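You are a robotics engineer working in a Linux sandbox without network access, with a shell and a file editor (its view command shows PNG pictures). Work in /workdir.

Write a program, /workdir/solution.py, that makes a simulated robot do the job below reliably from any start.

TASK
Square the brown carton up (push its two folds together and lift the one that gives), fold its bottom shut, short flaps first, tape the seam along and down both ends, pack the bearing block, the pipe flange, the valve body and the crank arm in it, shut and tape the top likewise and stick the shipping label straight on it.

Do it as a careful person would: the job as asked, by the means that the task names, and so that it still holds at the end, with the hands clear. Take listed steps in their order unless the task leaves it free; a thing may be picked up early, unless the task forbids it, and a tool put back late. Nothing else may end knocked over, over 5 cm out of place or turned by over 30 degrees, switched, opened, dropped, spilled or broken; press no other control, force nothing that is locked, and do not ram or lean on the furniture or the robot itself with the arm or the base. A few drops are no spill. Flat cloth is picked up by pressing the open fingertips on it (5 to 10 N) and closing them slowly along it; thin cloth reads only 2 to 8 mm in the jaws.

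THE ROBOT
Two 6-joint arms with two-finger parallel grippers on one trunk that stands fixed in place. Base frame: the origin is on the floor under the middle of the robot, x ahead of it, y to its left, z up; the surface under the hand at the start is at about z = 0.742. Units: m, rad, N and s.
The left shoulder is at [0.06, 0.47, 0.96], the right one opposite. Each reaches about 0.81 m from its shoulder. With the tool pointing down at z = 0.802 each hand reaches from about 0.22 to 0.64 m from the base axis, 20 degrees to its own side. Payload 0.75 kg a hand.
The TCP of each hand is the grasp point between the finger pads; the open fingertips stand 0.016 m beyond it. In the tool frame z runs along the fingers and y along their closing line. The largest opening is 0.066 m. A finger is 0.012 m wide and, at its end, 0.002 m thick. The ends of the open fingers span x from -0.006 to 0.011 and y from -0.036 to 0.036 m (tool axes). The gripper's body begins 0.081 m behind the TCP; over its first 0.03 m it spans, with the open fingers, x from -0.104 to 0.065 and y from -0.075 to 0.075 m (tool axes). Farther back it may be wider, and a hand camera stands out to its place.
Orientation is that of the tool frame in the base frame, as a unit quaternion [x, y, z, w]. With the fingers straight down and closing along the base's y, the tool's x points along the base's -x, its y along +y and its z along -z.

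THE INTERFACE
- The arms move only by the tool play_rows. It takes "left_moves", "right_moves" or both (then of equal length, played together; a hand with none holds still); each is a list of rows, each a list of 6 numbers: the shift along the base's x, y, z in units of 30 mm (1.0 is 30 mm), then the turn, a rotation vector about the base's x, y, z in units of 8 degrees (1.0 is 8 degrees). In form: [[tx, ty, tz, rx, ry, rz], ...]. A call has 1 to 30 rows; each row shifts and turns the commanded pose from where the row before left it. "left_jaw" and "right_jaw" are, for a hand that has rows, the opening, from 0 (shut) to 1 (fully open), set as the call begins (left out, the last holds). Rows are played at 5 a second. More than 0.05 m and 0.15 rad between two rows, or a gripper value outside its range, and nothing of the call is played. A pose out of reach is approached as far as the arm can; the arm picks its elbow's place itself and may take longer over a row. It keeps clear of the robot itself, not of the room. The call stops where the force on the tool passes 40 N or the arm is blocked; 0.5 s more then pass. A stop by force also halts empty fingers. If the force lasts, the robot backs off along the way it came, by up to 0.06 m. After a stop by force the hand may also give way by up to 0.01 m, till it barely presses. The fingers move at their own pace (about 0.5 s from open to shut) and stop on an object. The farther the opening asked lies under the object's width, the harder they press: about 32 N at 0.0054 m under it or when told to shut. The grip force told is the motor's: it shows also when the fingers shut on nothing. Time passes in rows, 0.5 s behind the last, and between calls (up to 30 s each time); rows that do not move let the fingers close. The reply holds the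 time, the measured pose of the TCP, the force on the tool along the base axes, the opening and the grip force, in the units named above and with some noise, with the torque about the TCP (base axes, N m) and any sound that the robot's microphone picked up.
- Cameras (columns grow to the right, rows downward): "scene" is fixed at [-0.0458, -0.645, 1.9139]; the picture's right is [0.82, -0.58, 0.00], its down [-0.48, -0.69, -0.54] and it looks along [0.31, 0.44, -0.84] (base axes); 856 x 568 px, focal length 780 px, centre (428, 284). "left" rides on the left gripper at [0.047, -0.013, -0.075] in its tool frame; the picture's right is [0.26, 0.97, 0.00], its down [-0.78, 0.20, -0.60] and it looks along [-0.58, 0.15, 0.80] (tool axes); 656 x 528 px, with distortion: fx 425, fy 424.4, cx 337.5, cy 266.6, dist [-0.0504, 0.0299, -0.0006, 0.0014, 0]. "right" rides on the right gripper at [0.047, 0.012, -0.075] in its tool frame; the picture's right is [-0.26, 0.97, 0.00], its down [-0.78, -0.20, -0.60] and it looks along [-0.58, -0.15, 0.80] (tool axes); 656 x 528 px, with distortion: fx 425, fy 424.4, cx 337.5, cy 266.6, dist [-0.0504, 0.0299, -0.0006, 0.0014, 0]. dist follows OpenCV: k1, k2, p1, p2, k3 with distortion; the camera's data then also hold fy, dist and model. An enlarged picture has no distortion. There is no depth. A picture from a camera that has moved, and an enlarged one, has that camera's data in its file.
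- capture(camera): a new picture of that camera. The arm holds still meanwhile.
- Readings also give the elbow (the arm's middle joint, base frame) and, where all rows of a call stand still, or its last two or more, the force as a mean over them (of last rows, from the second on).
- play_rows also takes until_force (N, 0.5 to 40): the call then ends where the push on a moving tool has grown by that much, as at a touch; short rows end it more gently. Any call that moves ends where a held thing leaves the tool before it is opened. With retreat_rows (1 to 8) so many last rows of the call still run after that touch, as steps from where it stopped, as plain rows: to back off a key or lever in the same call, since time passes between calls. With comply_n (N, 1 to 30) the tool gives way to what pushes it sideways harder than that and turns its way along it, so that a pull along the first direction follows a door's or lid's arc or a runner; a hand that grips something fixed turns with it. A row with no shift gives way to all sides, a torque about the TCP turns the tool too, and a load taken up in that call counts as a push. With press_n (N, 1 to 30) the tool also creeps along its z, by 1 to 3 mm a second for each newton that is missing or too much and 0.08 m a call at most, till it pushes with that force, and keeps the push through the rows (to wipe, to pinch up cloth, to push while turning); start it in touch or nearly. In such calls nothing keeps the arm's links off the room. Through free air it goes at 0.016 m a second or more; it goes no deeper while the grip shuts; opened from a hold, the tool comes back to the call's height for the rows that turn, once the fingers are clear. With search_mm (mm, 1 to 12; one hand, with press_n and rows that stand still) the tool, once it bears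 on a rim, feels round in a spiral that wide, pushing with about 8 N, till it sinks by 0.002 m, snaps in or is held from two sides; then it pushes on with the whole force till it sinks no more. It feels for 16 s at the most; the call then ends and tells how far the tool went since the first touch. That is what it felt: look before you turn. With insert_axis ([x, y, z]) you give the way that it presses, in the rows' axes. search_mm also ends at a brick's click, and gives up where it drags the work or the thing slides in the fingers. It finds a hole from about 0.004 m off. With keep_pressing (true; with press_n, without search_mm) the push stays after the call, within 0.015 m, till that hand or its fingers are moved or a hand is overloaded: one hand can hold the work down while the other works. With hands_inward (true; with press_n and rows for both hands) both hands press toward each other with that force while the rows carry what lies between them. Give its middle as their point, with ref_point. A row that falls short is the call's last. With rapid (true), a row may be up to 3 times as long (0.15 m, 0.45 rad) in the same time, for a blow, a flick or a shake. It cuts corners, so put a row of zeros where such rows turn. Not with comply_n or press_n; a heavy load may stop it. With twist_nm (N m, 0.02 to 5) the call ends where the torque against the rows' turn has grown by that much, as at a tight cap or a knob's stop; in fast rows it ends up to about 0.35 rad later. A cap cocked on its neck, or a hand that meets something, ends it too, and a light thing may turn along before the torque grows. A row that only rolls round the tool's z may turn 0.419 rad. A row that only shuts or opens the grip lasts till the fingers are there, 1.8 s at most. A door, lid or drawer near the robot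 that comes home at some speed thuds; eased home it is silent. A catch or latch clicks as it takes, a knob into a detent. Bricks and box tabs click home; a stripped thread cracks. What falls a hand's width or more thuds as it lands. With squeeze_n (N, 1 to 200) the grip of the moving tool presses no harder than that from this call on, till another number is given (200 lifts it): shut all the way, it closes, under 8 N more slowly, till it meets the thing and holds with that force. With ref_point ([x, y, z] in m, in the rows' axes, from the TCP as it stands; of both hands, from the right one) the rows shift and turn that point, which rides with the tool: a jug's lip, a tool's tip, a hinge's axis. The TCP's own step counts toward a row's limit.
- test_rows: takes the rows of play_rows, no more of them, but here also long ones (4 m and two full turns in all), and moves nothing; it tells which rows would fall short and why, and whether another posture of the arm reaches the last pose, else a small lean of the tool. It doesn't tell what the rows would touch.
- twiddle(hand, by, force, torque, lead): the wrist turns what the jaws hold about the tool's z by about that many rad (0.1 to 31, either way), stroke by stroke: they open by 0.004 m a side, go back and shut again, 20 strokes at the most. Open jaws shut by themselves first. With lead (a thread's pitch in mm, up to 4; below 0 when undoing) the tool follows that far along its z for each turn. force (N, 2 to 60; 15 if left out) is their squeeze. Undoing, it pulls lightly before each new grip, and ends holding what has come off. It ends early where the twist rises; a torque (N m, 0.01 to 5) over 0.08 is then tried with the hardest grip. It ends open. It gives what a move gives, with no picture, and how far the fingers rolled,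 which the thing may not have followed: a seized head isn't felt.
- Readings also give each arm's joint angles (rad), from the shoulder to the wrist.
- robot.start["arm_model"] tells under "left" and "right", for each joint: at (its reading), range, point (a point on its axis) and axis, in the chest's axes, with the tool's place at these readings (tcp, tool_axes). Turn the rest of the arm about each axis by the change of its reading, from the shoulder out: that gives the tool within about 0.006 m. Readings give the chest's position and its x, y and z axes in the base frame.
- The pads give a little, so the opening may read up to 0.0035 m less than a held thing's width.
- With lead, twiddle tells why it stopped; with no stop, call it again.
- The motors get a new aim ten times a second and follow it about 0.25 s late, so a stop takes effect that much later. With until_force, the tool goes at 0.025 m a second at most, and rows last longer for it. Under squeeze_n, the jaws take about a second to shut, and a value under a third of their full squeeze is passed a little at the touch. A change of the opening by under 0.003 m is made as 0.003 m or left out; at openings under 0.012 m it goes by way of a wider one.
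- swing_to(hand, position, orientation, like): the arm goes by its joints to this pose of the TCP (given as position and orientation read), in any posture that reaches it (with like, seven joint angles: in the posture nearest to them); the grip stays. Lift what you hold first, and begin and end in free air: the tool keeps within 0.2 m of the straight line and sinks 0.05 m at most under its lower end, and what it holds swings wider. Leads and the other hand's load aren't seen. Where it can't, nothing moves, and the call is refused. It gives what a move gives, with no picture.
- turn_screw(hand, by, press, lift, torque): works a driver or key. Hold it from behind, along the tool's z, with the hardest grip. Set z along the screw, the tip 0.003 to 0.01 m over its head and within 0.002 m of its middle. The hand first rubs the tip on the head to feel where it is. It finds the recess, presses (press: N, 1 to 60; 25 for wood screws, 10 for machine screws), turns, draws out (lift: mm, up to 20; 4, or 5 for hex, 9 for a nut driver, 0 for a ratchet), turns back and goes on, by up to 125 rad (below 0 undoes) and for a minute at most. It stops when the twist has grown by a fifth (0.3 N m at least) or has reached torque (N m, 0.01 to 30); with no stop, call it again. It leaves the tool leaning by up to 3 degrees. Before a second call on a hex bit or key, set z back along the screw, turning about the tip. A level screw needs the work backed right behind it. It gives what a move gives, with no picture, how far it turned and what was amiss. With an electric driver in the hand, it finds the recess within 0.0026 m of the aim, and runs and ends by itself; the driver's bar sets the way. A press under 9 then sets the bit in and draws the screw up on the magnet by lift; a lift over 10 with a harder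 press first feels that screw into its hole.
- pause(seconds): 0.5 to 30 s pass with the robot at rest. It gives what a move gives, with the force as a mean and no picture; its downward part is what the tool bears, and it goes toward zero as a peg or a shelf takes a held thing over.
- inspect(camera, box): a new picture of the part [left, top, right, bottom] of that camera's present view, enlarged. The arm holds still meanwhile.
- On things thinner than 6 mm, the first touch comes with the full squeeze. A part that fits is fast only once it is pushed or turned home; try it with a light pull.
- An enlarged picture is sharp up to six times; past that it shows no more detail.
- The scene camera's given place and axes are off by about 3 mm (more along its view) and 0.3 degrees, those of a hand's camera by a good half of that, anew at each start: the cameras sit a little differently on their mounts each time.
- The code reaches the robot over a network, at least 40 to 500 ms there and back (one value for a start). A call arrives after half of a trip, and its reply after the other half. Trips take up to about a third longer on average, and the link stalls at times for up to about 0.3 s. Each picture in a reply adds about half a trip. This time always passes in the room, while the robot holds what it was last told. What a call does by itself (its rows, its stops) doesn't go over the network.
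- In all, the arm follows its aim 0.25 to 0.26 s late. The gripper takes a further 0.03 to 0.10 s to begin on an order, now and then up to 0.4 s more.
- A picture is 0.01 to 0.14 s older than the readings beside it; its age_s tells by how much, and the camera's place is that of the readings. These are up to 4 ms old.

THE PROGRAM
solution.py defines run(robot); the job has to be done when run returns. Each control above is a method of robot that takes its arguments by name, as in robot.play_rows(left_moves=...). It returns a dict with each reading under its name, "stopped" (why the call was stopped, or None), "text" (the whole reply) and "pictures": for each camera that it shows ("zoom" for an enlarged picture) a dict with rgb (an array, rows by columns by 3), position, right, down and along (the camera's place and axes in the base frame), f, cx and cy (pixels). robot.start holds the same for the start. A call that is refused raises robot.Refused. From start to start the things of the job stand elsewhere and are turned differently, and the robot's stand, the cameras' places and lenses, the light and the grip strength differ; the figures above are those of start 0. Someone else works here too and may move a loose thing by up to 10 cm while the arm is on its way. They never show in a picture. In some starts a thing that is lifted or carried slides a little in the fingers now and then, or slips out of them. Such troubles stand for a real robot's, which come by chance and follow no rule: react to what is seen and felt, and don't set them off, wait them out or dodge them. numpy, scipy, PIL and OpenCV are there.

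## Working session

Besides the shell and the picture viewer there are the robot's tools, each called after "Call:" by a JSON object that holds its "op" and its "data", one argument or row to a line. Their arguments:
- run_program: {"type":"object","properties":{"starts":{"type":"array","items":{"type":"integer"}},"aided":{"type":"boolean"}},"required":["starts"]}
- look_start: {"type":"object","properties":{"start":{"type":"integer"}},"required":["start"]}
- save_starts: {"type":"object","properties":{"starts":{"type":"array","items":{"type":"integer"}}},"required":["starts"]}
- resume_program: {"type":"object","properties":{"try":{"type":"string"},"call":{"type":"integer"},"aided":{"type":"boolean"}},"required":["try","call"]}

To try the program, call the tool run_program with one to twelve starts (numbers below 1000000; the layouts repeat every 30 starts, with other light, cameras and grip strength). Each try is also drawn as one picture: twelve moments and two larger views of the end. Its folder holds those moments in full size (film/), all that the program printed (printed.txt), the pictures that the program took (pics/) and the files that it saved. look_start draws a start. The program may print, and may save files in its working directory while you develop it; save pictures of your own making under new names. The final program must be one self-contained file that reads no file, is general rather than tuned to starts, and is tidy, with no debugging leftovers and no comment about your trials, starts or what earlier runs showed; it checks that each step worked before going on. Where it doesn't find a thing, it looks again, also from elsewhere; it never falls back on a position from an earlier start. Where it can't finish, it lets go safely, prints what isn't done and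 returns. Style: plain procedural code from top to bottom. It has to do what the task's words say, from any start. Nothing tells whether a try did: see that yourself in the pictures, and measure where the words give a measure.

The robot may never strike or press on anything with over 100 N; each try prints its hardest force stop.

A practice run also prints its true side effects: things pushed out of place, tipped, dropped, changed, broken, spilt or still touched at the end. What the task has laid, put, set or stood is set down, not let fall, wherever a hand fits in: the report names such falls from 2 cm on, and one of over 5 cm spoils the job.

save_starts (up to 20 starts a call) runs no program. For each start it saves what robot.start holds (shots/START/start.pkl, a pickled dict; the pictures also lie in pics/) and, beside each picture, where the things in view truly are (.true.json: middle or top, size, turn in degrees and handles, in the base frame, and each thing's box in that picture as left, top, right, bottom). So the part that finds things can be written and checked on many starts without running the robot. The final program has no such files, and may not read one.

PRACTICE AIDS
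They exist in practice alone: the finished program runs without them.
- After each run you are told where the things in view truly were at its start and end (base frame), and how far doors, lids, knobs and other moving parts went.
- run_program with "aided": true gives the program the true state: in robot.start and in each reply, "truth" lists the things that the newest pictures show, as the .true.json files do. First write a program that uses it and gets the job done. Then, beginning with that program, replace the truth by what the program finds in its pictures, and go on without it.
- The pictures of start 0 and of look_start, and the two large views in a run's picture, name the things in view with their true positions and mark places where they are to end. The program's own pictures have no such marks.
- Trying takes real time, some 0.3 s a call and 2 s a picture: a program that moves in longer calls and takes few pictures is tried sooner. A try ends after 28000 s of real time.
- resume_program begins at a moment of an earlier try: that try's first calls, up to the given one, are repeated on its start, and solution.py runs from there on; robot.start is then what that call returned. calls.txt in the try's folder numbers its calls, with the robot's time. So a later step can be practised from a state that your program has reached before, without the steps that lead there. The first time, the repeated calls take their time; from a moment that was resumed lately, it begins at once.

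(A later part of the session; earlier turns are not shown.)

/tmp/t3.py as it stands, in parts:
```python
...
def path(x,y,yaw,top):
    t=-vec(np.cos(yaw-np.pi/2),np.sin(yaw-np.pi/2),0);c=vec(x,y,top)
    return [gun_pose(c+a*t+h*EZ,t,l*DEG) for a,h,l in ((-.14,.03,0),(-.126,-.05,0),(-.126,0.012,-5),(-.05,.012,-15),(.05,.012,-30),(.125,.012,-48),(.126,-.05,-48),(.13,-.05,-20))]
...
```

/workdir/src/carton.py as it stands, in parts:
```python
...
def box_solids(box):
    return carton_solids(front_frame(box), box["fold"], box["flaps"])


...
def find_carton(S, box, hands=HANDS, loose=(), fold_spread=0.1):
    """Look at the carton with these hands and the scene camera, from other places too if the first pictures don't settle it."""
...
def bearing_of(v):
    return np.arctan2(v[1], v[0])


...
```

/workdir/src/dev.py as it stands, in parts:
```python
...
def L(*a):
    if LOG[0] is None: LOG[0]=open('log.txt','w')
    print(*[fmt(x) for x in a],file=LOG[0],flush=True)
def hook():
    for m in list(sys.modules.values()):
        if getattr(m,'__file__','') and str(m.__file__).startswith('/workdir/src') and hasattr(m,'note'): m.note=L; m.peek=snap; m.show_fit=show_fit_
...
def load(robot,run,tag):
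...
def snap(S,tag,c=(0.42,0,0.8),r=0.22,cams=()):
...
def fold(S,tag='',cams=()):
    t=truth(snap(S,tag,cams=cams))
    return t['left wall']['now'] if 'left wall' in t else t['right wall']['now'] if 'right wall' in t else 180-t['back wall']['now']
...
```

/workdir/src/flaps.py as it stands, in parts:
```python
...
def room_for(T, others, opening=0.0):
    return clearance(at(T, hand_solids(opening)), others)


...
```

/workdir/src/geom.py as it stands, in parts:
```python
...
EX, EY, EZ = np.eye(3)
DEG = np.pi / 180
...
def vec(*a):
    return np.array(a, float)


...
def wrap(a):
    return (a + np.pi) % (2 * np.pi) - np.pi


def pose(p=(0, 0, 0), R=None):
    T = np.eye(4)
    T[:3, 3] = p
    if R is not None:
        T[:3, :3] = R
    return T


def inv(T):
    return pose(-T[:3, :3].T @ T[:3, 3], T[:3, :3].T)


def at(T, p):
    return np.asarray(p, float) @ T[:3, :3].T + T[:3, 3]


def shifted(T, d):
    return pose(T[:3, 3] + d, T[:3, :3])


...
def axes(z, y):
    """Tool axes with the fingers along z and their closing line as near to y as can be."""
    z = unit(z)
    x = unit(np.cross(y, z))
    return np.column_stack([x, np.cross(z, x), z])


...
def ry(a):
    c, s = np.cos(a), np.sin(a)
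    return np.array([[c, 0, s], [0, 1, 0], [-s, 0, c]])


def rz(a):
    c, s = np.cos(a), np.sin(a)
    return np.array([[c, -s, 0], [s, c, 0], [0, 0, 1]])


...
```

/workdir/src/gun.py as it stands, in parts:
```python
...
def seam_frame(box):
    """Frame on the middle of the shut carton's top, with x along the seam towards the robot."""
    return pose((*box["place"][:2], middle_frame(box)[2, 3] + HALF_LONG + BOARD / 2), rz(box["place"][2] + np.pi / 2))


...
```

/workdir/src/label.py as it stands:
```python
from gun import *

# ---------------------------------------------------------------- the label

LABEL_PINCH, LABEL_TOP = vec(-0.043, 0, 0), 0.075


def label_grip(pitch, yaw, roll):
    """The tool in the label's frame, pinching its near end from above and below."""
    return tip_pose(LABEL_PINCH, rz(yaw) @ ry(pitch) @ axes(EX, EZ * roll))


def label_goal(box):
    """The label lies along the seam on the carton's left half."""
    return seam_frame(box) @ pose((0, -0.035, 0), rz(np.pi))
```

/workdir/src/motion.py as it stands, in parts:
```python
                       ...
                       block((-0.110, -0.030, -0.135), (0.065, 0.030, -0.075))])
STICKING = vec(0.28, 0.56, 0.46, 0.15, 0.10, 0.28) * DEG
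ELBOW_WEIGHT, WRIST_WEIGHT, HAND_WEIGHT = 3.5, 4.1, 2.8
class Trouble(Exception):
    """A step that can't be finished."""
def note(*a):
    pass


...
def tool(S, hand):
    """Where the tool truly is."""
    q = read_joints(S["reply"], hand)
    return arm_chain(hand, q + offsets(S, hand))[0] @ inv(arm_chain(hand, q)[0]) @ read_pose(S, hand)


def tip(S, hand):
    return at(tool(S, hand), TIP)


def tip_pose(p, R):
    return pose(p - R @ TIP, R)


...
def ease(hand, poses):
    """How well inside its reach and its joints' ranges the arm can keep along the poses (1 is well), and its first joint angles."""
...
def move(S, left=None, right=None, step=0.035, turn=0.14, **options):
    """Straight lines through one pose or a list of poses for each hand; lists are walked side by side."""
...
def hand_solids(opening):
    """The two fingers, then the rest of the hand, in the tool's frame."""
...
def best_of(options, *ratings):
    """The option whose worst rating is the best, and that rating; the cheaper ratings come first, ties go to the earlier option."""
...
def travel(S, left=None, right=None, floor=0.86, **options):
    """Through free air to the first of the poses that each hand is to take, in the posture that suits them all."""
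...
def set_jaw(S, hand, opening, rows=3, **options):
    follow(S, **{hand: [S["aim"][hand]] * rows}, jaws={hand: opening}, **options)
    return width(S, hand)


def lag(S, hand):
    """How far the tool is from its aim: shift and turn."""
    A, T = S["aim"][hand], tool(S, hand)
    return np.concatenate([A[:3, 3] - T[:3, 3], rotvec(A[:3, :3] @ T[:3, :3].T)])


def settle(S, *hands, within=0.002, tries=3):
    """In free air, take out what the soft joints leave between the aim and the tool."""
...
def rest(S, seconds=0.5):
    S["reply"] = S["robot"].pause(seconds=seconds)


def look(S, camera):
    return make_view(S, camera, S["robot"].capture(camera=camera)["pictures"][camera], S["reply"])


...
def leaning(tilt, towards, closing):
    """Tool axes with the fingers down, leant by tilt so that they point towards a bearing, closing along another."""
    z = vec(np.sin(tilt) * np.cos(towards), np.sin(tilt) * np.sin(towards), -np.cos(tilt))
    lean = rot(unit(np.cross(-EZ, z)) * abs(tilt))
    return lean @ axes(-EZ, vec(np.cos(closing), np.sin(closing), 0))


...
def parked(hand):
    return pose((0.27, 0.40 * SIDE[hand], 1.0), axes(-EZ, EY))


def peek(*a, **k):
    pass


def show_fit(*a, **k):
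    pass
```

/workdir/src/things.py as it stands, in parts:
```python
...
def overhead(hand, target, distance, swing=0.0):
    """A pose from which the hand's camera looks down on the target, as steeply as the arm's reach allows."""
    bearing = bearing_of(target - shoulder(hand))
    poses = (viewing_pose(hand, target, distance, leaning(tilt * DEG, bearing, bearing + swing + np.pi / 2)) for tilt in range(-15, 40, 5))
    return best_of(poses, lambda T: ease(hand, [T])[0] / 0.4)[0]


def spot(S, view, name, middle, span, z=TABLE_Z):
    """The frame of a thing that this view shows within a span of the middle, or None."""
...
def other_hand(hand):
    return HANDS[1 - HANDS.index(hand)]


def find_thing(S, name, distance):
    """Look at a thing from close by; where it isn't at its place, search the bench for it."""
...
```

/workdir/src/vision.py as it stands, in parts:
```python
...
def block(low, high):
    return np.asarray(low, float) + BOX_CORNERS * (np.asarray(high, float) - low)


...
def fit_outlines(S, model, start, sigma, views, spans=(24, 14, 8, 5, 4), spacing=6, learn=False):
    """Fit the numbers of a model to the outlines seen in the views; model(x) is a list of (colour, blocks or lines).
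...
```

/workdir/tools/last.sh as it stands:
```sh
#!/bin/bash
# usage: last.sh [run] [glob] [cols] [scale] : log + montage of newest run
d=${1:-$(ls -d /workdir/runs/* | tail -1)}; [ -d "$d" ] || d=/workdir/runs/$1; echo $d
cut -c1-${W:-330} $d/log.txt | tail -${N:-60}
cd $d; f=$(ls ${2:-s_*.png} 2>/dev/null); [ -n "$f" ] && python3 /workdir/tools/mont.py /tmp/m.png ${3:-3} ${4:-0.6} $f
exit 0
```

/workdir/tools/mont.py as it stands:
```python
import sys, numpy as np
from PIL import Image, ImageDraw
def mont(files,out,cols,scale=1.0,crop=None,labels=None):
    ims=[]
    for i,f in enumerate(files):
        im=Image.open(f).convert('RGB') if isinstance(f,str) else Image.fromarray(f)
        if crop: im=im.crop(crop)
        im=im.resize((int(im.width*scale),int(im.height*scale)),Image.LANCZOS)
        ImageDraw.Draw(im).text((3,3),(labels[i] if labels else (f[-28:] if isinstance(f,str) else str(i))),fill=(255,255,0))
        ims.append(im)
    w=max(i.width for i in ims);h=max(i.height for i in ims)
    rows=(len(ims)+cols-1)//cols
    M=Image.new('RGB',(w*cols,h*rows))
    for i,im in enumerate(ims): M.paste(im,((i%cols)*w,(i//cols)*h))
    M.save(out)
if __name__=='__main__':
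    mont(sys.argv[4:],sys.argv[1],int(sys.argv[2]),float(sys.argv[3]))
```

View /tmp/m.png

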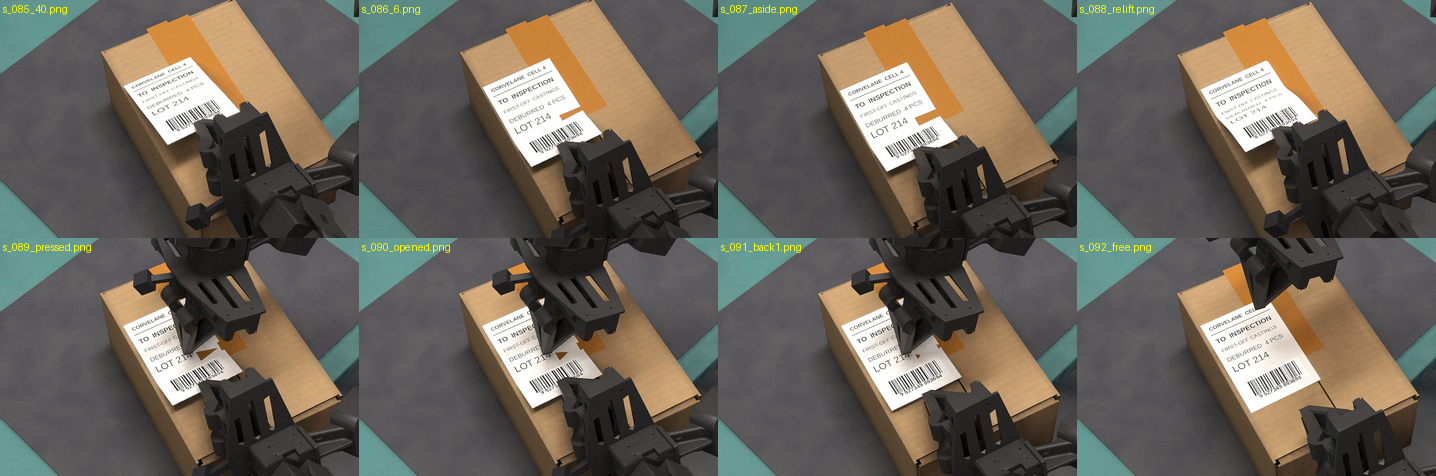

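```bash
cd /workdir
grep -n "def fit_outlines" -A62 src/vision.py; grep -n "def colour" -A22 src/vision.py; grep -n "def make_view" -A32 src/vision.py
```

```text
201:def fit_outlines(S, model, start, sigma, views, spans=(24, 14, 8, 5, 4), spacing=6, learn=False):
202-    """Fit the numbers of a model to the outlines seen in the views; model(x) is a list of (colour, blocks or lines).
203-
204-    Returns the numbers, their spread and, for each view, the count of outline points and of those that agree
205-    with the picture. With learn, the calibration is fitted along with the model and kept."""
206-    start, sigma = np.asarray(start, float), np.asarray(sigma, float)
207-    n, m = len(start), len(S["errors"]) if learn else 0
208-    centre = np.concatenate([start, S["errors"][:m], np.zeros(6 * len(views))])
209-    prior = np.diag(np.concatenate([sigma, np.ones(m)] + [v["jitter"] for v in views]) ** -2.0)
210-    prior[n:n + m, n:n + m] = np.linalg.inv(S["errors cov"])[:m, :m]
211-    z, H, counts = centre.copy(), prior, np.zeros((len(views), 2), int)
212-    for span in spans:
213-        groups = model(z[:n])
214-        nudged = [model(z[:n] + 1e-3 * sigma * e) for e in np.eye(n)]
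215-        rows, misses, trusts, owners = [], [], [], []
216-        for i, view in enumerate(views):
217-            T, chain = camera_pose(view, z[n:n + m] if learn else S["errors"])
218-            own = slice(n + m + 6 * i, n + m + 6 * i + 6)
219-            T = view["T"] = pose(T[:3, 3] + z[own][:3], rot(z[own][3:]) @ T[:3, :3])
220-            for g, (name, solids) in enumerate(groups):
221-                s = (line_samples if solids.shape[1] == 2 else outline_samples)(view, T, solids, spacing)
222-                if not len(s):
223-                    continue
224-                X = edge_points(solids.reshape(-1, 3), s)
225-                p, normal = project(view, X), s[:, 3:]
226-                offset, strength = find_edges(view, name, p, normal, span * max(1.0, view["f"] / 1100))
227-                depth = (X - T[:3, 3]) @ T[:3, 2]
228-                slope = np.column_stack([normal * view["f"], -np.sum(normal * (p - view["c"]), 1)]) / depth[:, None] @ T[:3, :3].T
229-                J = np.zeros((len(s), len(z)))
230-                for k in range(n):
231-                    J[:, k] = np.sum(slope * (edge_points(nudged[k][g][1].reshape(-1, 3), s) - X), 1) / (1e-3 * sigma[k])
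232-                J[:, own] = -np.hstack([slope, np.cross(X - T[:3, 3], slope)])
233-                J[:, n:n + m] = J[:, own] @ chain[:, :m]
234-                coarse = max(1.0, view["f"] / 1100)
235-                rows.append(J / coarse)
236-                misses.append(-offset / coarse)
237-                trusts.append(ramp(strength, 0.2, 0.5))
238-                owners.append(np.full(len(s), i))
239-        if not rows:
240-            break
241-        J, r, trust, owner = np.vstack(rows), np.concatenate(misses), np.concatenate(trusts), np.concatenate(owners)
242-        step = np.zeros(len(z))
243-        for scale in np.maximum(span / vec(1.5, 2.5, 3.5, 4.5), 0.8):
244-            weight = trust / (1 + ((r + J @ step) / scale) ** 2) ** 2 / (4 * scale ** 2)
245-            H = J.T @ (weight[:, None] * J) + prior
246-            step = -np.linalg.solve(H, J.T @ (weight * r) + prior @ (z - centre))
247-        z = z + step
248-        good = (np.abs(r + J @ step) < 2.0) & (trust > 0.3)
249-        counts = np.array([[np.sum(owner == i), np.sum(good[owner == i])] for i in range(len(views))])
250-    cov = np.linalg.inv(H)
251-    if learn:
252-        S["errors"], S["errors cov"] = z[n:n + m], cov[n:n + m, n:n + m]
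253-    return z[:n], np.sqrt(np.diag(cov)[:n]), counts
254-
255-
256-def ground_map(view, image, z, xs, ys):
257-    """An image of the view laid on the level z, and where that level is seen."""
258-    X, Y = np.meshgrid(xs, ys, indexing="ij")
259-    points = np.stack([X, Y, np.full_like(X, z)], -1)
260-    uv = project(view, points).astype(np.float32)
261-    seen = cv2.remap(1 - view["hidden"], uv, None, cv2.INTER_NEAREST) > 0
262-    seen &= (points - view["T"][:3, 3]) @ view["T"][:3, 2] > 0.03
263-    return cv2.remap(image, uv, None, cv2.INTER_LINEAR), seen
86:def colour(view, name):
87-    if name not in view:
88-        r, b = view["red"], view["blue"]
89-        if name == "card":
90-            view[name] = ramp(r - b, 0.18, 0.42) * ramp(r, 0.0, 0.1)
91-        elif name == "not bench":
92-            view[name] = ramp(r, -0.32, -0.12)
93-        elif name == "pale":
94-            view[name] = np.log(view["soft"].min(2) + 6)
95-    return view[name]
96-
97-
98-def finger_solids(width):
99-    solids = []
100-    for s in (1, -1):
101-        tip = block((-0.002, -0.001, 0.017), (0.011, 0.004, 0.017))[::2]
102-        root = block((-0.020, -0.001, -0.060), (0.028, 0.028, -0.060))[::2]
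103-        solids.append((np.vstack([tip, root]) + vec(0, width / 2, 0)) * vec(1, s, 1))
104-    return solids
105-
106-
107-def outline_samples(view, T, solids, spacing):
108-    """Points on the outline of a set of blocks: corner numbers, the share between them and the outward normal."""
17:def make_view(S, camera, picture, reply):
18-    """A picture without distortion, with its camera's true pose and a mask of what the robot hides."""
19-    rgb = picture["rgb"]
20-    f, cx, cy = float(picture["f"]), float(picture["cx"]), float(picture["cy"])
21-    if "dist" in picture:
22-        K = np.array([[f, 0, cx], [0, picture["fy"], cy], [0, 0, 1]])
23-        rgb = cv2.undistort(rgb, K, np.asarray(picture["dist"], float), None,
24-                            np.array([[f, 0, cx], [0, f, cy], [0, 0, 1]]))
25-    u, _, vt = np.linalg.svd(np.column_stack([picture["right"], picture["down"], picture["along"]]))
26-    soft = cv2.GaussianBlur(rgb.astype(np.float32), (0, 0), 0.7)
27-    log = np.log(soft + 6)
28-    view = {"camera": camera, "rgb": rgb, "soft": soft, "f": f, "c": vec(cx, cy), "read": pose(picture["position"], u @ vt),
29-            "red": log[..., 0] - log[..., 1], "blue": log[..., 2] - log[..., 1], "light": log[..., 1],
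30-            "jitter": np.repeat([0.0005, 0.0008] if camera == "scene" else [0.001, 0.004], 3)}
31-    if camera != "scene":
32-        view["joints"] = read_joints(reply, camera)
33-    view["T"] = camera_pose(view, S["errors"])[0]
34-    hidden = np.zeros(rgb.shape[:2], np.uint8)
35-    for hand in HANDS:
36-        k = ERRORS_AT[hand]
37-        solids = robot_solids(hand, read_joints(reply, hand) + S["errors"][k:k + 6], reply[hand + "_grip_width"])
38-        for solid in solids[:2] if hand == camera else solids:
39-            paint(hidden, view, solid)
40-    view["hidden"] = cv2.dilate(hidden, np.ones((9, 9), np.uint8))
41-    return view
42-
43-
44-def read_joints(reply, hand):
45-    return np.delete(np.array(reply[hand + "_joint angles"], float), 2)
46-
47-
48-def project(view, points, T=None):
49-    T = view["T"] if T is None else T
```

```bash
cd /workdir; cat > src/label.py <<'E'
from gun import *

# ---------------------------------------------------------------- the label

LABEL_SIZE, LABEL_TOP, LABEL_BITE, LABEL_PITCH = vec(0.114, 0.076), 0.075, 0.014, 20 * DEG
LABEL_FREE = LABEL_SIZE[0] - LABEL_BITE


def pinch_frame(flat, pitch=LABEL_PITCH):
    """Frame between the pads where they pinch a flat label's near end: x along the label, which slopes down there."""
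    return flat @ pose((LABEL_BITE - LABEL_SIZE[0] / 2, 0, 0), ry(pitch))


def label_goal(box):
    """The label lies along the seam on the carton's left half."""
    return seam_frame(box) @ pose((0, -0.034, 0), rz(np.pi))


def hanging_label(bend):
    """The outline of the label in the frame of its pinch, as its own weight bends it."""
    angles = bend * (1 - np.linspace(0.9, 0.1, 5) ** 3)
    spine = np.vstack([-LABEL_BITE * EX, np.zeros(3), np.cumsum(np.column_stack([np.cos(angles), 0 * angles, -np.sin(angles)]), 0) * LABEL_FREE / 5])
    corners = np.vstack([spine - LABEL_SIZE[1] / 2 * EY, spine[::-1] + LABEL_SIZE[1] / 2 * EY])
    return np.stack([corners, np.roll(corners, -1, 0)], 1)


def take_label(S, goal):
    """Pinch the end that stands out from the feeder and peel the label off. Returns the tool in the frame of the pinch."""
    flat = shifted(find_thing(S, "label", 0.28), LABEL_TOP * EZ)
    grips = [tip_pose(np.zeros(3), rz(yaw * DEG) @ axes(EX, roll * EZ)) for yaw in (0, 10, 20, -10, 30) for roll in (1, -1)]
    grip, score = best_of(grips, lambda grip: ease("left", [pinch_frame(flat) @ grip, pinch_frame(goal) @ grip])[0] / 0.6,
                          lambda grip: room_for(shifted(pinch_frame(flat) @ grip, -0.03 * flat[:3, 0]), np.concatenate([box_solids(S["box"]), ROBOT_TRUNK]), 0.03) / 0.015)
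    note("label grip", score, grip[:3, 2], grip[:3, 1])
    T, back = pinch_frame(flat) @ grip, -flat[:3, 0]
    travel(S, left=shifted(T, 0.04 * back + 0.06 * EZ), floor=0.86, jaws={"left": 0.03})
    go(S, "left", shifted(T, 0.03 * back))
    settle(S, "left")
    go(S, "left", T, step=0.008)
    settle(S, "left", within=0.0012)
    peek(S, "open")
    set_jaw(S, "left", 0.0, 5)
    go(S, "left", [shifted(T, 0.01 * EZ + 0.003 * back), shifted(T, 0.04 * EZ + 0.005 * back)], step=0.006)
    go(S, "left", shifted(T, 0.14 * EZ + 0.01 * back), step=0.02)
    return grip


def fit_label(S, grip, goal):
    """Look at the hanging label with the other hand. Returns the tool in the frame of the pinch and the label's bend, or None."""
    def model(x):
        return [("pale", at(tool(S, "left") @ inv(grip) @ pose(x[:3], rz(x[3])), hanging_label(x[4])))]

    target = at(tool(S, "left") @ inv(grip), 0.045 * EX)
    for swing in (0.0, 40 * DEG):
        travel(S, right=overhead("right", target, 0.28, swing), floor=goal[2, 3] + 0.16, jaws={"right": JAW})
        rest(S, 1.0)
        view = look(S, "right")
        fits = [fit_outlines(S, model, vec(0, 0, 0, yaw, 22 * DEG), (0.005, 0.005, 0.002, 0.15, 0.1), [view], (30, 20, 12, 8, 5, 4), 4) for yaw in (0, -0.25, 0.25)]
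        x, _, counts = max(fits, key=lambda fit: fit[2][0, 1])
        note("label fit", x[:3] * 1000, x[3:] / DEG, counts)
        show_fit([view], model(x))
        if counts[0, 1] > max(0.5 * counts[0, 0], 30):
            return inv(pose((*x[:2], 0), rz(x[3]))) @ grip, x[4]
    return None


def lay_label(S, goal, grip, bend):
    """The hanging end tacks first; the hand draws back as it sinks, so that the label lies down without a fold."""
    ahead, _, up = ry(LABEL_PITCH) @ hanging_label(bend)[6, 0]
    poses = [shifted(pinch_frame(goal) @ grip, height * EZ + (LABEL_FREE - ahead) * min(1.0, height / -up) ** 2 * goal[:3, 0])
             for height in (0.015 - up, *np.linspace(-up, 0.010, 7))]
    go(S, "left", poses[0], step=0.01)
    settle(S, "left", within=0.0012)
    go(S, "left", poses[1:], step=0.006)
    peek(S, "laid")


def let_go_of_label(S, goal):
    """The right fingertips hold the label down while the left ones draw out from under it."""
    poses = [goal @ tip_pose(np.zeros(3), leaning(tilt * DEG, towards * DEG, closing * DEG)) for tilt in (15, 25) for towards in (120, 150, 90) for closing in range(0, 360, 45)]
    T = best_of(poses, lambda T: ease("right", [T])[0] / 0.6, lambda T: room_for(T, at(S["aim"]["left"], hand_solids(0.02))) / 0.02)[0]
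    travel(S, right=shifted(T, 0.05 * EZ), floor=goal[2, 3] + 0.05, jaws={"right": 0.0})
    go(S, "right", shifted(T, 0.01 * EZ))
    settle(S, "right")
    S["push"]["right"] = -6 * EZ
    go(S, "right", [T] * 3, step=0.003)
    set_jaw(S, "left", 0.008, 4)
    start = S["aim"]["left"]
    go(S, "left", shifted(start, -0.026 * goal[:3, 0]), step=0.004)
    S["push"]["right"] = np.zeros(3)
    move(S, [shifted(start, -0.04 * goal[:3, 0] + 0.02 * EZ), shifted(start, -0.05 * goal[:3, 0] + 0.12 * EZ)], shifted(T, 0.03 * EZ), step=0.015)
    travel(S, left=parked("left"), floor=0.95)


def press_label(S, goal):
    """Dab the label down all over with the two fingertips."""
    def spots(R):
        return [goal @ tip_pose(along * EX, R) for along in np.linspace(-0.05, 0.05, 8)]

    turns = [ry(tilt * DEG) @ axes(-EZ, sense * EY) for tilt in (0, -12, 12, -24) for sense in (1, -1)]
    hand, R = best_of([(hand, R) for R in turns for hand in ("right", "left")], lambda way: ease(way[0], [shifted(T, 0.012 * EZ) for T in spots(way[1])[::7]])[0] / 0.5)[0]
    note("dab", hand, R[:, 2])
    travel(S, **{hand: shifted(spots(R)[0], 0.04 * EZ), other_hand(hand): parked(other_hand(hand))}, floor=goal[2, 3] + 0.04)
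    for way, opening in ((1, 0.0), (-1, 0.028), (1, 0.056)):
        go(S, hand, shifted(spots(R)[::way][0], 0.012 * EZ), jaw=opening)
        settle(S, hand)
        for T in spots(R)[::way]:
            S["push"][hand] = np.zeros(3)
            go(S, hand, [shifted(S["aim"][hand], (T[2, 3] + 0.010 - S["aim"][hand][2, 3]) * EZ)] * 2 + [shifted(T, 0.010 * EZ), shifted(T, 0.004 * EZ)])
            S["push"][hand] = -7 * EZ
            go(S, hand, [T] * 2)
        S["push"][hand] = np.zeros(3)
        go(S, hand, shifted(T, 0.012 * EZ), step=0.004)
    go(S, hand, shifted(T, 0.06 * EZ), jaw=JAW)


def seen_label(S, goal):
    """How far the label on the carton lies from its goal: along, across and in turn; or None."""
    travel(S, right=overhead("right", goal[:3, 3], 0.26), left=parked("left"), floor=goal[2, 3] + 0.06, jaws={"right": JAW})
    rest(S)
    frame = spot(S, look(S, "right"), "label", goal[:3, 3], 0.08, goal[2, 3] - LABEL_TOP)
    if frame is None:
        return None
    return vec(*(inv(goal) @ frame)[:2, 3], wrap(2 * bearing_of((inv(goal) @ frame)[:3, 0])) / 2)


def stick_label(S):
    goal = label_goal(S["box"])
    for _ in range(3):
        grip = take_label(S, goal)
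        travel(S, left=shifted(pinch_frame(goal) @ grip, 0.10 * EZ + 0.02 * goal[:3, 0]), floor=goal[2, 3] + 0.08)
        settle(S, "left")
        found = fit_label(S, grip, goal)
        if found is not None:
            break
    else:
        raise Trouble("the label doesn't stay in the hand")
    lay_label(S, goal, *found)
    let_go_of_label(S, goal)
    press_label(S, goal)
    off = seen_label(S, goal)
    note("label off", off)
    if off is None or abs(off[2]) > 5 * DEG:
        raise Trouble("the label isn't straight on the carton")
E
grep -n "def robot_solids" -A14 src/vision.py; grep -n "PLATFORM\|TRUNK" src/*.py | head -5
```

```text
266:def robot_solids(hand, q, width):
267-    """Rough blocks round an arm, for telling which parts of a picture it hides."""
268-    tool, points, dirs = arm_chain(hand, q)
269-    solids = [at(tool, s) for s in finger_solids(width)]
270-    solids.append(at(tool, block((-0.045, -0.078, -0.125), (0.045, 0.078, -0.058))))
271-    solids.append(at(tool, block((-0.125, -0.030, -0.150), (0.070, 0.035, -0.060))))
272-    solids.append(at(tool, block((-0.050, -0.045, -0.230), (0.045, 0.045, -0.110))))
273-    for a, b in ((points[1], points[2]), (points[2], points[3])):
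274-        solids.append(at(pose(a, axes(b - a, dirs[1])), block((-0.06, -0.05, -0.04), (0.045, 0.05, np.linalg.norm(b - a) + 0.02))))
275-    solids.append(shoulder(hand) + block((-0.10, -0.10, -0.13), (0.10, 0.10, 0.03)))
276-    return solids
277-
278-
279-# ---------------------------------------------------------------- the carton
280-
src/label.py:32:                          lambda grip: room_for(shifted(pinch_frame(flat) @ grip, -0.03 * flat[:3, 0]), np.concatenate([box_solids(S["box"]), ROBOT_TRUNK]), 0.03) / 0.015)
```

```bash
cd /workdir; python3 - <<'E'
p='/workdir/src/label.py';s=open(p).read()
s=s.replace('''    goal = label_goal(S["box"])
    for _ in range(3):
        grip = take_label(S, goal)
''','''    for _ in range(3):
        grip = take_label(S, label_goal(S["box"]))
        goal = label_goal(find_carton(S, S["box"], ["right"]))
''')
open(p,'w').write(s)
p='/workdir/src/motion.py';s=open(p).read()
s=s.replace('''STICKING =''','''ROBOT_TRUNK = block((-0.3, -0.6, 0.3), (0.16, 0.6, 0.83))[None]
STICKING =''',1)
open(p,'w').write(s)
E
cat > solution.py <<'E'
import sys; sys.path[:0]=['/workdir/src','/workdir/tools']
from label import *
from dev import *
import label
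hook()
def run(robot):
    S=load(robot,'077_start8','seen')
    import dev; dev.angles=lambda *a:None
    def pk(S,tag):
        r=snap(S,tag,c=tip(S,'left')-.01*EZ,r=.1);L(tag,[(t['centre'],t['yaw'],t['tilt'],t['foot_top_z']) for t in r['truth'] if 'ship' in t['name'] or t['name']=='brown carton'],lag(S,'left')[:3]*1000)
    label.peek=pk
    stick_label(S)
    L(label_goal(S['box'])[:3,3],S['reply']['t'])
E
```

```text
(no output)
```

Call:
{"op": "resume_program", "data": {
  "try": "077_start8",
  "call": 700,
  "aided": true
}}

```text
start 8: the program ran to its end; ended at 1141 s after 100 calls; force stops 0; side effects: none; picture: runs/081_start8/film.png
truly, at the start (base frame, m): brown carton middle [0.447, 0.015, 0.744], turned -75.0 degrees; bearing block middle [0.4, 0.297, 0.754], turned 110.0 degrees; brown carton inside top [0.404, 0.003, 0.82], turned -75.0 degrees; pipe flange middle [0.323, -0.298, 0.757], turned 79.0 degrees; valve body middle [0.474, 0.313, 0.757], turned -98.0 degrees; crank arm middle [0.445, -0.506, 0.752], turned -4.0 degrees; shipping label middle [0.586, 0.265, 0.815], turned -107.0 degrees; brown carton back bottom flap middle [0.4, -0.153, 0.753], turned to 0.0 degrees (shut 90.0, open 0.0); brown carton front bottom flap middle [0.361, -0.008, 0.744], turned to 0.0 degrees (shut 90.0, open 0.0); brown carton left wall middle [0.438, 0.049, 0.75], turned to 2.0 degrees (shut 90.0, open 0.0); brown carton left bottom flap middle [0.356, 0.027, 0.75], turned to 0.0 degrees (shut 90.0, open 0.0); brown carton back wall middle [0.485, -0.13, 0.753], turned to 178.0 degrees (shut 90.0, open 0.0); brown carton left top flap middle [0.52, 0.07, 0.75], turned to 0.0 degrees (shut 90.0, open 0.0); label feeder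 middle [0.611, 0.258, 0.777], turned -107.0 degrees; brown carton front top flap middle [0.533, 0.037, 0.744], turned to 0.0 degrees (shut 90.0, open 0.0); brown carton back top flap middle [0.571, -0.107, 0.753], turned to 0.0 degrees (shut 90.0, open 0.0)
truly, at the end (base frame, m): brown carton middle [0.411, 0.047, 0.794], turned -16.0 degrees; valve body middle [0.371, 0.011, 0.765], turned -21.0 degrees; shipping label middle [0.402, 0.01, 0.847], turned -105.0 degrees; brown carton back top flap middle [0.376, -0.063, 0.845], turned to 89.6 degrees (shut 90.0, open 0.0); brown carton left top flap middle [0.317, -0.008, 0.841], turned to 90.1 degrees (shut 90.0, open 0.0); brown carton front top flap middle [0.4, 0.01, 0.845], turned to 90.3 degrees (shut 90.0, open 0.0); brown carton right top flap middle [0.459, -0.046, 0.841], turned to 90.0 degrees (shut 90.0, open 0.0); brown carton back wall middle [0.366, -0.1, 0.794], turned to 88.6 degrees (shut 90.0, open 0.0); brown carton left wall middle [0.28, 0.003, 0.794], turned to 91.4 degrees (shut 90.0, open 0.0); brown carton left bottom flap middle [0.317, -0.008, 0.747], turned to 89.7 degrees (shut 90.0, open 0.0); brown carton right wall middle [0.496, -0.057, 0.794], turned to 91.4 degrees (shut 90.0, open 0.0); label feeder middle [0.611, 0.258, 0.777], turned -107.0 degrees
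truly, parts that move: brown carton back bottom flap turns from 90 (shut) to 0 (open) degrees: 0 at the start, 0 to 90 on the way, 90 at the end; brown carton front bottom flap turns from 90 (shut) to 0 (open) degrees: 0 at the start, 0 to 0 on the way, 0 at the end; brown carton left wall turns from 90 (shut) to 0 (open) degrees: 2 at the start, 2 to 91.4 on the way, 91.4 at the end; brown carton left bottom flap turns from 90 (shut) to 0 (open) degrees: 0 at the start, 0 to 89.7 on the way, 89.7 at the end; brown carton back wall turns from 90 (shut) to 0 (open) degrees: 178 at the start, 88.6 to 178 on the way, 88.6 at the end; brown carton left top flap turns from 90 (shut) to 0 (open) degrees: 0 at the start, 0 to 90.1 on the way, 90.1 at the end; brown carton front top flap turns from 90 (shut) to 0 (open) degrees: 0 at the start, 0 to 90.3 on the way, 90.3 at the end; brown carton back top flap turns from 90 (shut) to 0 (open) degrees: 0 at the start, 0 to 90.2 on the way, 89.6 at the end
```

```bash
cd /workdir; W=200 tools/last.sh "" "[sf]_*.png" 3 0.5
```

```text
/workdir/runs/081_start8
spot label [0.5871, 0.2666, 2.8586] 0.9643 0.9818
label grip 1.0 [0.9848, 0.1736, 0.0] [0.0, 0.0, 1.0]
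open [[[0.403, 0.05, 0.794], -17.0, 90, [0.744, 0.845]], [[0.586, 0.265, 0.815], -107.0, 0, [0.814, 0.816]]] [0.4903, -0.4986, 0.437]
carton fit [0.3819, -0.0252] 73.043 88.3659 [] 0.8812
label fit [2.4656, -4.1922, 0.2322] [0.2596, 18.044] [[108, 107]]
laid [[[0.403, 0.05, 0.794], -17.0, 90, [0.744, 0.845]], [[0.394, 0.014, 0.854], -107.0, 2, [0.846, 0.861]]] [-3.015, -1.0914, -1.2237]
dab left [0.4067, 0.0, -0.9135]
spot label [0.4059, 0.0073, -0.2554] 0.9522 1.0
label off [0.0122, 0.003, 0.0328]
[0.3919, 0.0073, 0.8467] 1140.7
```

View /tmp/m.png

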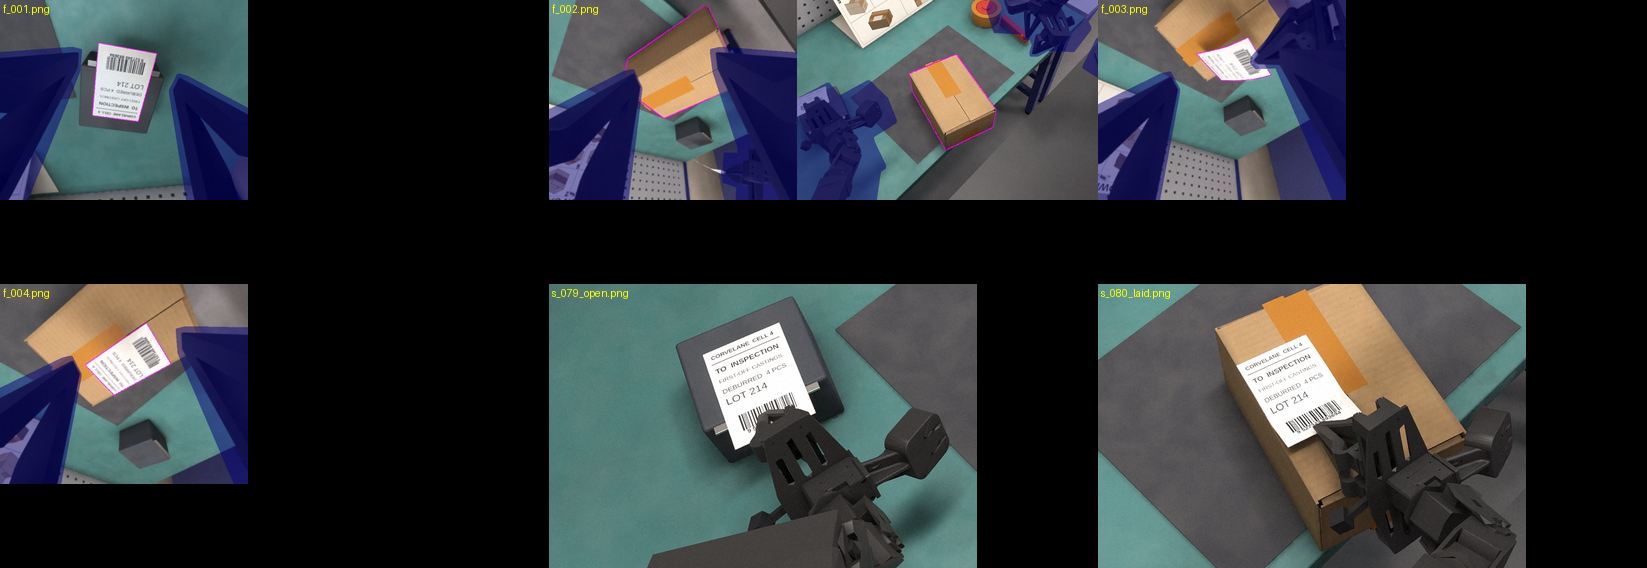

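```bash
cd /workdir; cat src/square.py; sed -n 279,312p src/vision.py; cat runs/027_start8/solution.py; cut -c1-200 runs/027_start8/log.txt | tail -50
```

```text
from survey import *

# ---------------------------------------------------------------- squaring up

FOLD_LIMIT = 135 * DEG
# Tilt, bearing of the fingers and bearing of their closing line, as the left hand turns out of the rising wall's way.
LEFT_TURNS = vec((25, 31, -14), (24, 45, 30), (19, 80, 65), (12, 90, 90)) * DEG


def wedge_point(grip):
    """The end of the outer finger's pad, with the jaws open: the wedge that takes a fold at its hinge line."""
    return vec(0.004, SIDE[grip["hand"]] * (-1 if grip["rolled"] else 1) * JAW / 2, 0.016)


def wedge(S, grip):
    return at(inv(grip["frame"]), at(tool(S, grip["hand"]), wedge_point(grip)))


def wedge_pose(grip, u, z, tilt, towards, closing, out=0.0):
    R = grip["frame"][:3, :3] @ ry(-SIDE[grip["hand"]] * out) @ leaning(tilt, towards, closing + (0.0 if grip["rolled"] else np.pi))
    return pose(at(grip["frame"], (u, grip["v"], z)) - R @ wedge_point(grip), R)


def upper_fold(left, fold):
    """Where the fold that gives lies, for the other one at u = left."""
    return vec(left + LENGTH + WIDTH * np.cos(fold), BOARD + WIDTH * np.sin(fold))


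def turn_poses(grip, u):
    return [wedge_pose(grip, u - back, 0.001, *turn) for turn, back in zip(LEFT_TURNS, (0, 0.002, 0.004, 0.004))]


def stop_pose(grip, u, z, fold):
    """The left hand as a stop at the lower fold, leaning away as far as the rising wall needs."""
    return wedge_pose(grip, u, z, *LEFT_TURNS[-1], max(0.0, fold - (42 if grip["rolled"] else 54) * DEG))


def lifting_pose(grip, u, z, fold=0.0):
    return wedge_pose(grip, u, z, 18 * DEG, np.pi, 0.0, max(0.0, fold - 60 * DEG) / 4)


def squaring_grips(frame):
    """Where along its fold each hand takes it, and the way round that suits its arm best."""
    grips = []
    for hand, v in (("left", np.clip(0.15 * frame[0, 0], -0.03, 0.03)), ("right", -0.03)):
        ways = [{"hand": hand, "frame": frame, "v": v, "rolled": rolled} for rolled in (False, True)]
        for grip in ways:
            if hand == "left":
                grip["poses"] = turn_poses(grip, -0.117) + [stop_pose(grip, u, 0.01, a * DEG) for u, a in ((-0.09, 55), (-0.06, 70), (-0.03, 84))]
            else:
                grip["poses"] = [lifting_pose(grip, *upper_fold(u, a * DEG), a * DEG) for u, a in ((-0.11, 0), (-0.02, 84), (-0.02, 135))]
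        grips.append(max(ways, key=lambda grip: ease(hand, grip["poses"])[0]))
        note("grip", hand, ease(hand, grips[-1]["poses"])[0], grips[-1]["rolled"])
    return grips


def squeeze_folds(S, low, high, fold, force, down=0.0):
    """Set both hands to push along the line between the two folds."""
    along = low["frame"][:3, :3] @ unit(np.insert(upper_fold(0, fold), 1, high["v"] - low["v"]))
    force = min(force, strongest_push(S, "right", along))
    S["push"] = {"left": min(0.7 * force, strongest_push(S, "left", along) * 0.8) * along * vec(1, 1, 0) - down * EZ, "right": -force * along}


def spare(S, low, high, fold):
    """By how much the wedges stand farther apart than the folds would at this angle."""
    span = np.linalg.norm(wedge(S, high) - wedge(S, low))
    return span - np.hypot(np.linalg.norm(upper_fold(0, fold) - (0, BOARD)), high["v"] - low["v"])


def slide_onto_fold(S, high, start, end, level):
    """Bring the right wedge in level, putting its height right on the way."""
    S["push"]["right"] = np.zeros(3)
    go(S, "right", lifting_pose(high, start, level), step=0.008)
    for u in np.arange(start - 0.005, end, -0.005):
        go(S, "right", lifting_pose(high, u, level), step=0.005)
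        note("glide", wedge(S, high) * 1000, level * 1000)
        S["bias"]["right"][2] += np.clip(0.55 * (level - wedge(S, high)[2]), -0.003, 0.003)


def break_open(S, low, high, mat):
    """Push the flat carton's folds together at their hinge lines and lift the right one. Returns whether it gave."""
    for height in (0.0092, 0.0078, 0.0106, 0.0092):
        stop = wedge(S, low)[0]
        slide_onto_fold(S, high, min(stop + 0.412, 0.292), stop + 0.366, mat + height)
        u, _, z = wedge(S, high)
        squeeze_folds(S, low, high, FLAT_FOLD, 18.0, 9.0)
        move(S, turn_poses(low, stop)[0], [lifting_pose(high, u, z)] * 3)
        before = spare(S, low, high, FLAT_FOLD)
        move(S, turn_poses(low, stop)[0], lifting_pose(high, u - 0.002, z + 0.028), step=0.004)
        shrunk = before - spare(S, low, high, FLAT_FOLD)
        note("lifted", height, S["push"]["right"], wedge(S, low) * 1000, wedge(S, high) * 1000, before * 1000, shrunk * 1000)
        peek(S, "lifted")
        if abs(before) < 0.008 and 0.001 < shrunk < 0.005:
            return True
        squeeze_folds(S, low, high, FLAT_FOLD, 3.0, 9.0)
        move(S, turn_poses(low, stop)[0], lifting_pose(high, u, z), step=0.005)
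        if abs(before) > 0.008 or shrunk > 0.005:
            break
    return False


def raise_walls(S, low, high, fold):
    """Go on pushing the folds together till the walls stand upright, shoving the carton clear of the left side's things."""
    stop = wedge(S, low)[0]
    over = wedge(S, high)[2] - upper_fold(0, fold)[1]

    def lifted(angle, shift=0.0):
        return lifting_pose(high, *upper_fold(stop + 0.005 + shift, angle) + (0, over), angle)

    before = spare(S, low, high, fold)
    squeeze_folds(S, low, high, 38 * DEG, 6.0, 4.0)
    move(S, stop_pose(low, stop, 0.001, 0.0), [lifted(a) for a in np.linspace(fold, 38 * DEG, 4)[1:]], step=0.006)
    note("38", wedge(S, low) * 1000, wedge(S, high) * 1000, before, spare(S, low, high, 38 * DEG))
    peek(S, "38")
    if abs(spare(S, low, high, 38 * DEG) - before) > 0.009:
        squeeze_folds(S, low, high, fold, 3.0, 4.0)
        move(S, stop_pose(low, stop, 0.001, 0.0), lifted(fold), step=0.008)
        return False
    squeeze_folds(S, low, high, 84 * DEG, 4.0)
    steps = [(a * DEG, 0.095 * (a - 38) / 46) for a in np.linspace(38, 84, 7)[1:]]
    move(S, [stop_pose(low, stop + shift, 0.007, a) for a, shift in steps], [lifted(a, shift) for a, shift in steps], step=0.008)
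    note("84", wedge(S, low) * 1000, wedge(S, high) * 1000)
    peek(S, "84")
    return True


def overbend(S, low, high):
    """The right wedge alone takes the creases as far as they go, since they spring back, and lets them return."""
    turn, corner, left = high["frame"][:3, :3], wedge(S, high), wedge(S, low)[0] + 0.008
    fold = np.arccos(np.clip((corner[0] - left - LENGTH) / WIDTH, -1, 1))
    over = corner[2] - upper_fold(left, fold)[1]

    def sweep(start, end, press, drive):
        radial = turn @ vec(np.cos(end), 0, np.sin(end))
        S["push"]["right"] = -press * radial + drive * np.cross(radial, turn[:, 1])
        go(S, "right", [lifting_pose(high, *upper_fold(left, a) + (0, over), a) for a in np.linspace(start, end, 5)[1:]], step=0.008)
        note("sweep", end / DEG, wedge(S, high) * 1000, S["reply"]["right_contact_force"])

    sweep(fold, 90 * DEG, 12.0, 1.5)
    S["push"]["left"] = np.zeros(3)
    go(S, "left", [shifted(S["aim"]["left"], k * turn @ vec(-0.04, 0, 0.07)) for k in (1, 3)])
    peek(S, "off")
    sweep(90 * DEG, 102 * DEG, 8.0, 1.5)
    sweep(102 * DEG, 116 * DEG, 1.0, 1.5)
    peek(S, "116")
    sweep(116 * DEG, FOLD_LIMIT, 0.0, 3.0)
    peek(S, "135")
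    rest(S, 30)
    peek(S, "135")
    sweep(FOLD_LIMIT, 95 * DEG, 0.0, 0.0)
    go(S, "right", [shifted(S["aim"]["right"], turn @ vec(0.06, 0, up)) for up in (0.002, 0.06)], step=0.012)
    peek(S, "free")


def push_square(S, T, fold):
    """One go at squaring the carton that lies at T with its walls at this angle."""
    low, high = squaring_grips(T @ pose((0, 0, -BOARD)))
    flat = fold < 8 * DEG
    left, corner = turn_poses(low, -LENGTH / 2 - 0.007)[0 if flat else -1], upper_fold(-LENGTH / 2, fold)
    right, up = lifting_pose(high, corner[0] + 0.032, 0.0 if flat else corner[1]), 0.10 * EZ
    travel(S, [shifted(left, up)] + low["poses"][0 if flat else 3:], [shifted(right, up)] + high["poses"], jaws={"left": JAW, "right": JAW})
    move(S, [shifted(left, 0.02 * EZ), shifted(left, 0.01 * EZ)], [shifted(right, 0.02 * EZ), shifted(right, 0.01 * EZ)], step=0.02)
    settle(S, "left")
    S["push"]["left"] = -9 * EZ
    go(S, "left", left, step=0.004)
    if flat:
        feel(S, "right", -EZ, 0.024)
        note("mat", wedge(S, high) * 1000)
        if not break_open(S, low, high, wedge(S, high)[2]):
            return
        fold = 12.5 * DEG
        squeeze_folds(S, low, high, fold, 10.0, 6.0)
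        move(S, turn_poses(low, wedge(S, low)[0])[1:], S["aim"]["right"], turn=0.1)
        peek(S, "spun")
    else:
        slide_onto_fold(S, high, corner[0] + 0.032, wedge(S, low)[0] + corner[0] + LENGTH / 2, corner[1] - 0.002)
    if raise_walls(S, low, high, fold):
        overbend(S, low, high)
# ---------------------------------------------------------------- the carton

LENGTH, WIDTH, BOARD, FLAP = 0.220, 0.150, 0.0035, 0.0764
HALF_LONG, HALF_SHORT = 0.0506, 0.0468
WALLS = ("front", "right", "back", "left")


def wall_frames(fold):
    """Frames on the walls' inner faces: x along the wall, y towards the top flaps, z into the carton.

    The carton's own frame lies in the middle of the front wall's inner face."""
    frames, T = {}, pose((-LENGTH / 2, 0, 0))
    for k, wall in enumerate(WALLS):
        size = WIDTH if k % 2 else LENGTH
        frames[wall] = T @ pose((size / 2, 0, 0))
        T = T @ pose((size, 0, 0), ry(-(np.pi - fold if k % 2 else fold)))
    return frames


def flap_frame(frames, wall, end, angle):
    """Frame on a flap's crease, with end * y running out to its tip; end is -1 for the bottom, 1 for the top."""
    half = HALF_SHORT if wall in ("left", "right") else HALF_LONG
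    return frames[wall] @ pose((0, end * half, -BOARD / 2), rot(EX * end * angle))


def carton_solids(T, fold, flaps):
    frames, solids = wall_frames(fold), []
    for k, wall in enumerate(WALLS):
        size, half = (WIDTH / 2, HALF_SHORT) if k % 2 else (LENGTH / 2, HALF_LONG)
        solids.append(at(T @ frames[wall], block((-size, -half, -BOARD), (size, half, 0))))
        for end in (-1, 1):
            solids.append(at(T @ flap_frame(frames, wall, end, flaps.get((wall, end), 0.0)),
                             block((-size + 0.0025, 0, -BOARD / 2), (size - 0.0025, end * FLAP, BOARD / 2))))
    return np.array(solids)
import sys; sys.path[:0]=['/workdir/src','/workdir/tools']
from square import *
from dev import *
hook()
def run(robot):
    S=load(robot,'008_start8','cal')
    push_square(S,lying(*S['flat']),FLAT_FOLD)
    save(S,'free')
grip left 0.5706 False
grip right 0.9972 False
mat [289.2115, -38.6051, -0.0833]
glide [284.4461, -36.1009, 6.818] 8.5167
glide [280.9155, -36.0277, 7.5103] 8.5167
glide [275.4407, -35.2228, 7.3929] 8.5167
glide [270.1844, -35.5817, 7.7291] 8.5167
glide [266.0195, -37.2769, 6.7788] 8.5167
glide [260.7127, -36.057, 8.1648] 8.5167
glide [257.3341, -36.3719, 8.4225] 8.5167
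glide [252.4877, -36.3402, 7.9772] 8.5167
glide [247.9748, -36.6757, 8.8697] 8.5167
lifted 0.0086 [-1.1344, 11.3705, -0.2664] [-122.2763, 28.5161, 1.717] [242.0591, -38.781, 34.8622] -0.9085 1.8929
lifted carton [0.446, 0.028, 0.744] -77.0 0 kw=167.9 lw=12.1
spun carton [0.448, 0.032, 0.744] -77.0 0 kw=166.1 lw=13.9
38 [-133.3651, 26.367, -0.0762] [209.185, -32.2687, 99.8392] 0.005 0.0059
38 carton [0.449, 0.031, 0.744] -76.0 0 kw=140.3 lw=39.7
84 [-36.2082, 23.146, 4.4326] [191.508, -34.7872, 155.5502]
84 carton [0.47, -0.062, 0.748] -77.0 2 kw=89.1 lw=90.9
sweep 90.0 [186.8599, -33.4361, 154.9749] [-5.0, -4.3, 16.2]
off carton [0.472, -0.061, 0.744] -77.0 0 kw=89.2 lw=90.8
sweep 102.0 [156.2955, -31.9366, 152.2896] [-3.3, -0.2, 10.8]
sweep 116.0 [121.6292, -32.7224, 141.5172] [-7.4, -5.2, 4.4]
116 carton [0.472, -0.061, 0.745] -77.0 1 kw=63.5 lw=116.5 rw=116.5
sweep 135.0 [77.4666, -33.56, 113.6198] [3.1, -0.8, 8.7]
135 carton [0.471, -0.057, 0.744] -77.0 0 fbf=1.3 kw=45 lw=135 rw=135
135 carton [0.47, -0.055, 0.744] -77.0 0 fbf=1.3 kw=45 lw=135 rw=135
sweep 95.0 [177.3287, -33.6747, 155.8187] [6.8, 4.7, 0.4]
free carton [0.47, -0.057, 0.744] -76.0 0 kw=94 lw=86
== saved free call 85 t 135.1
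```

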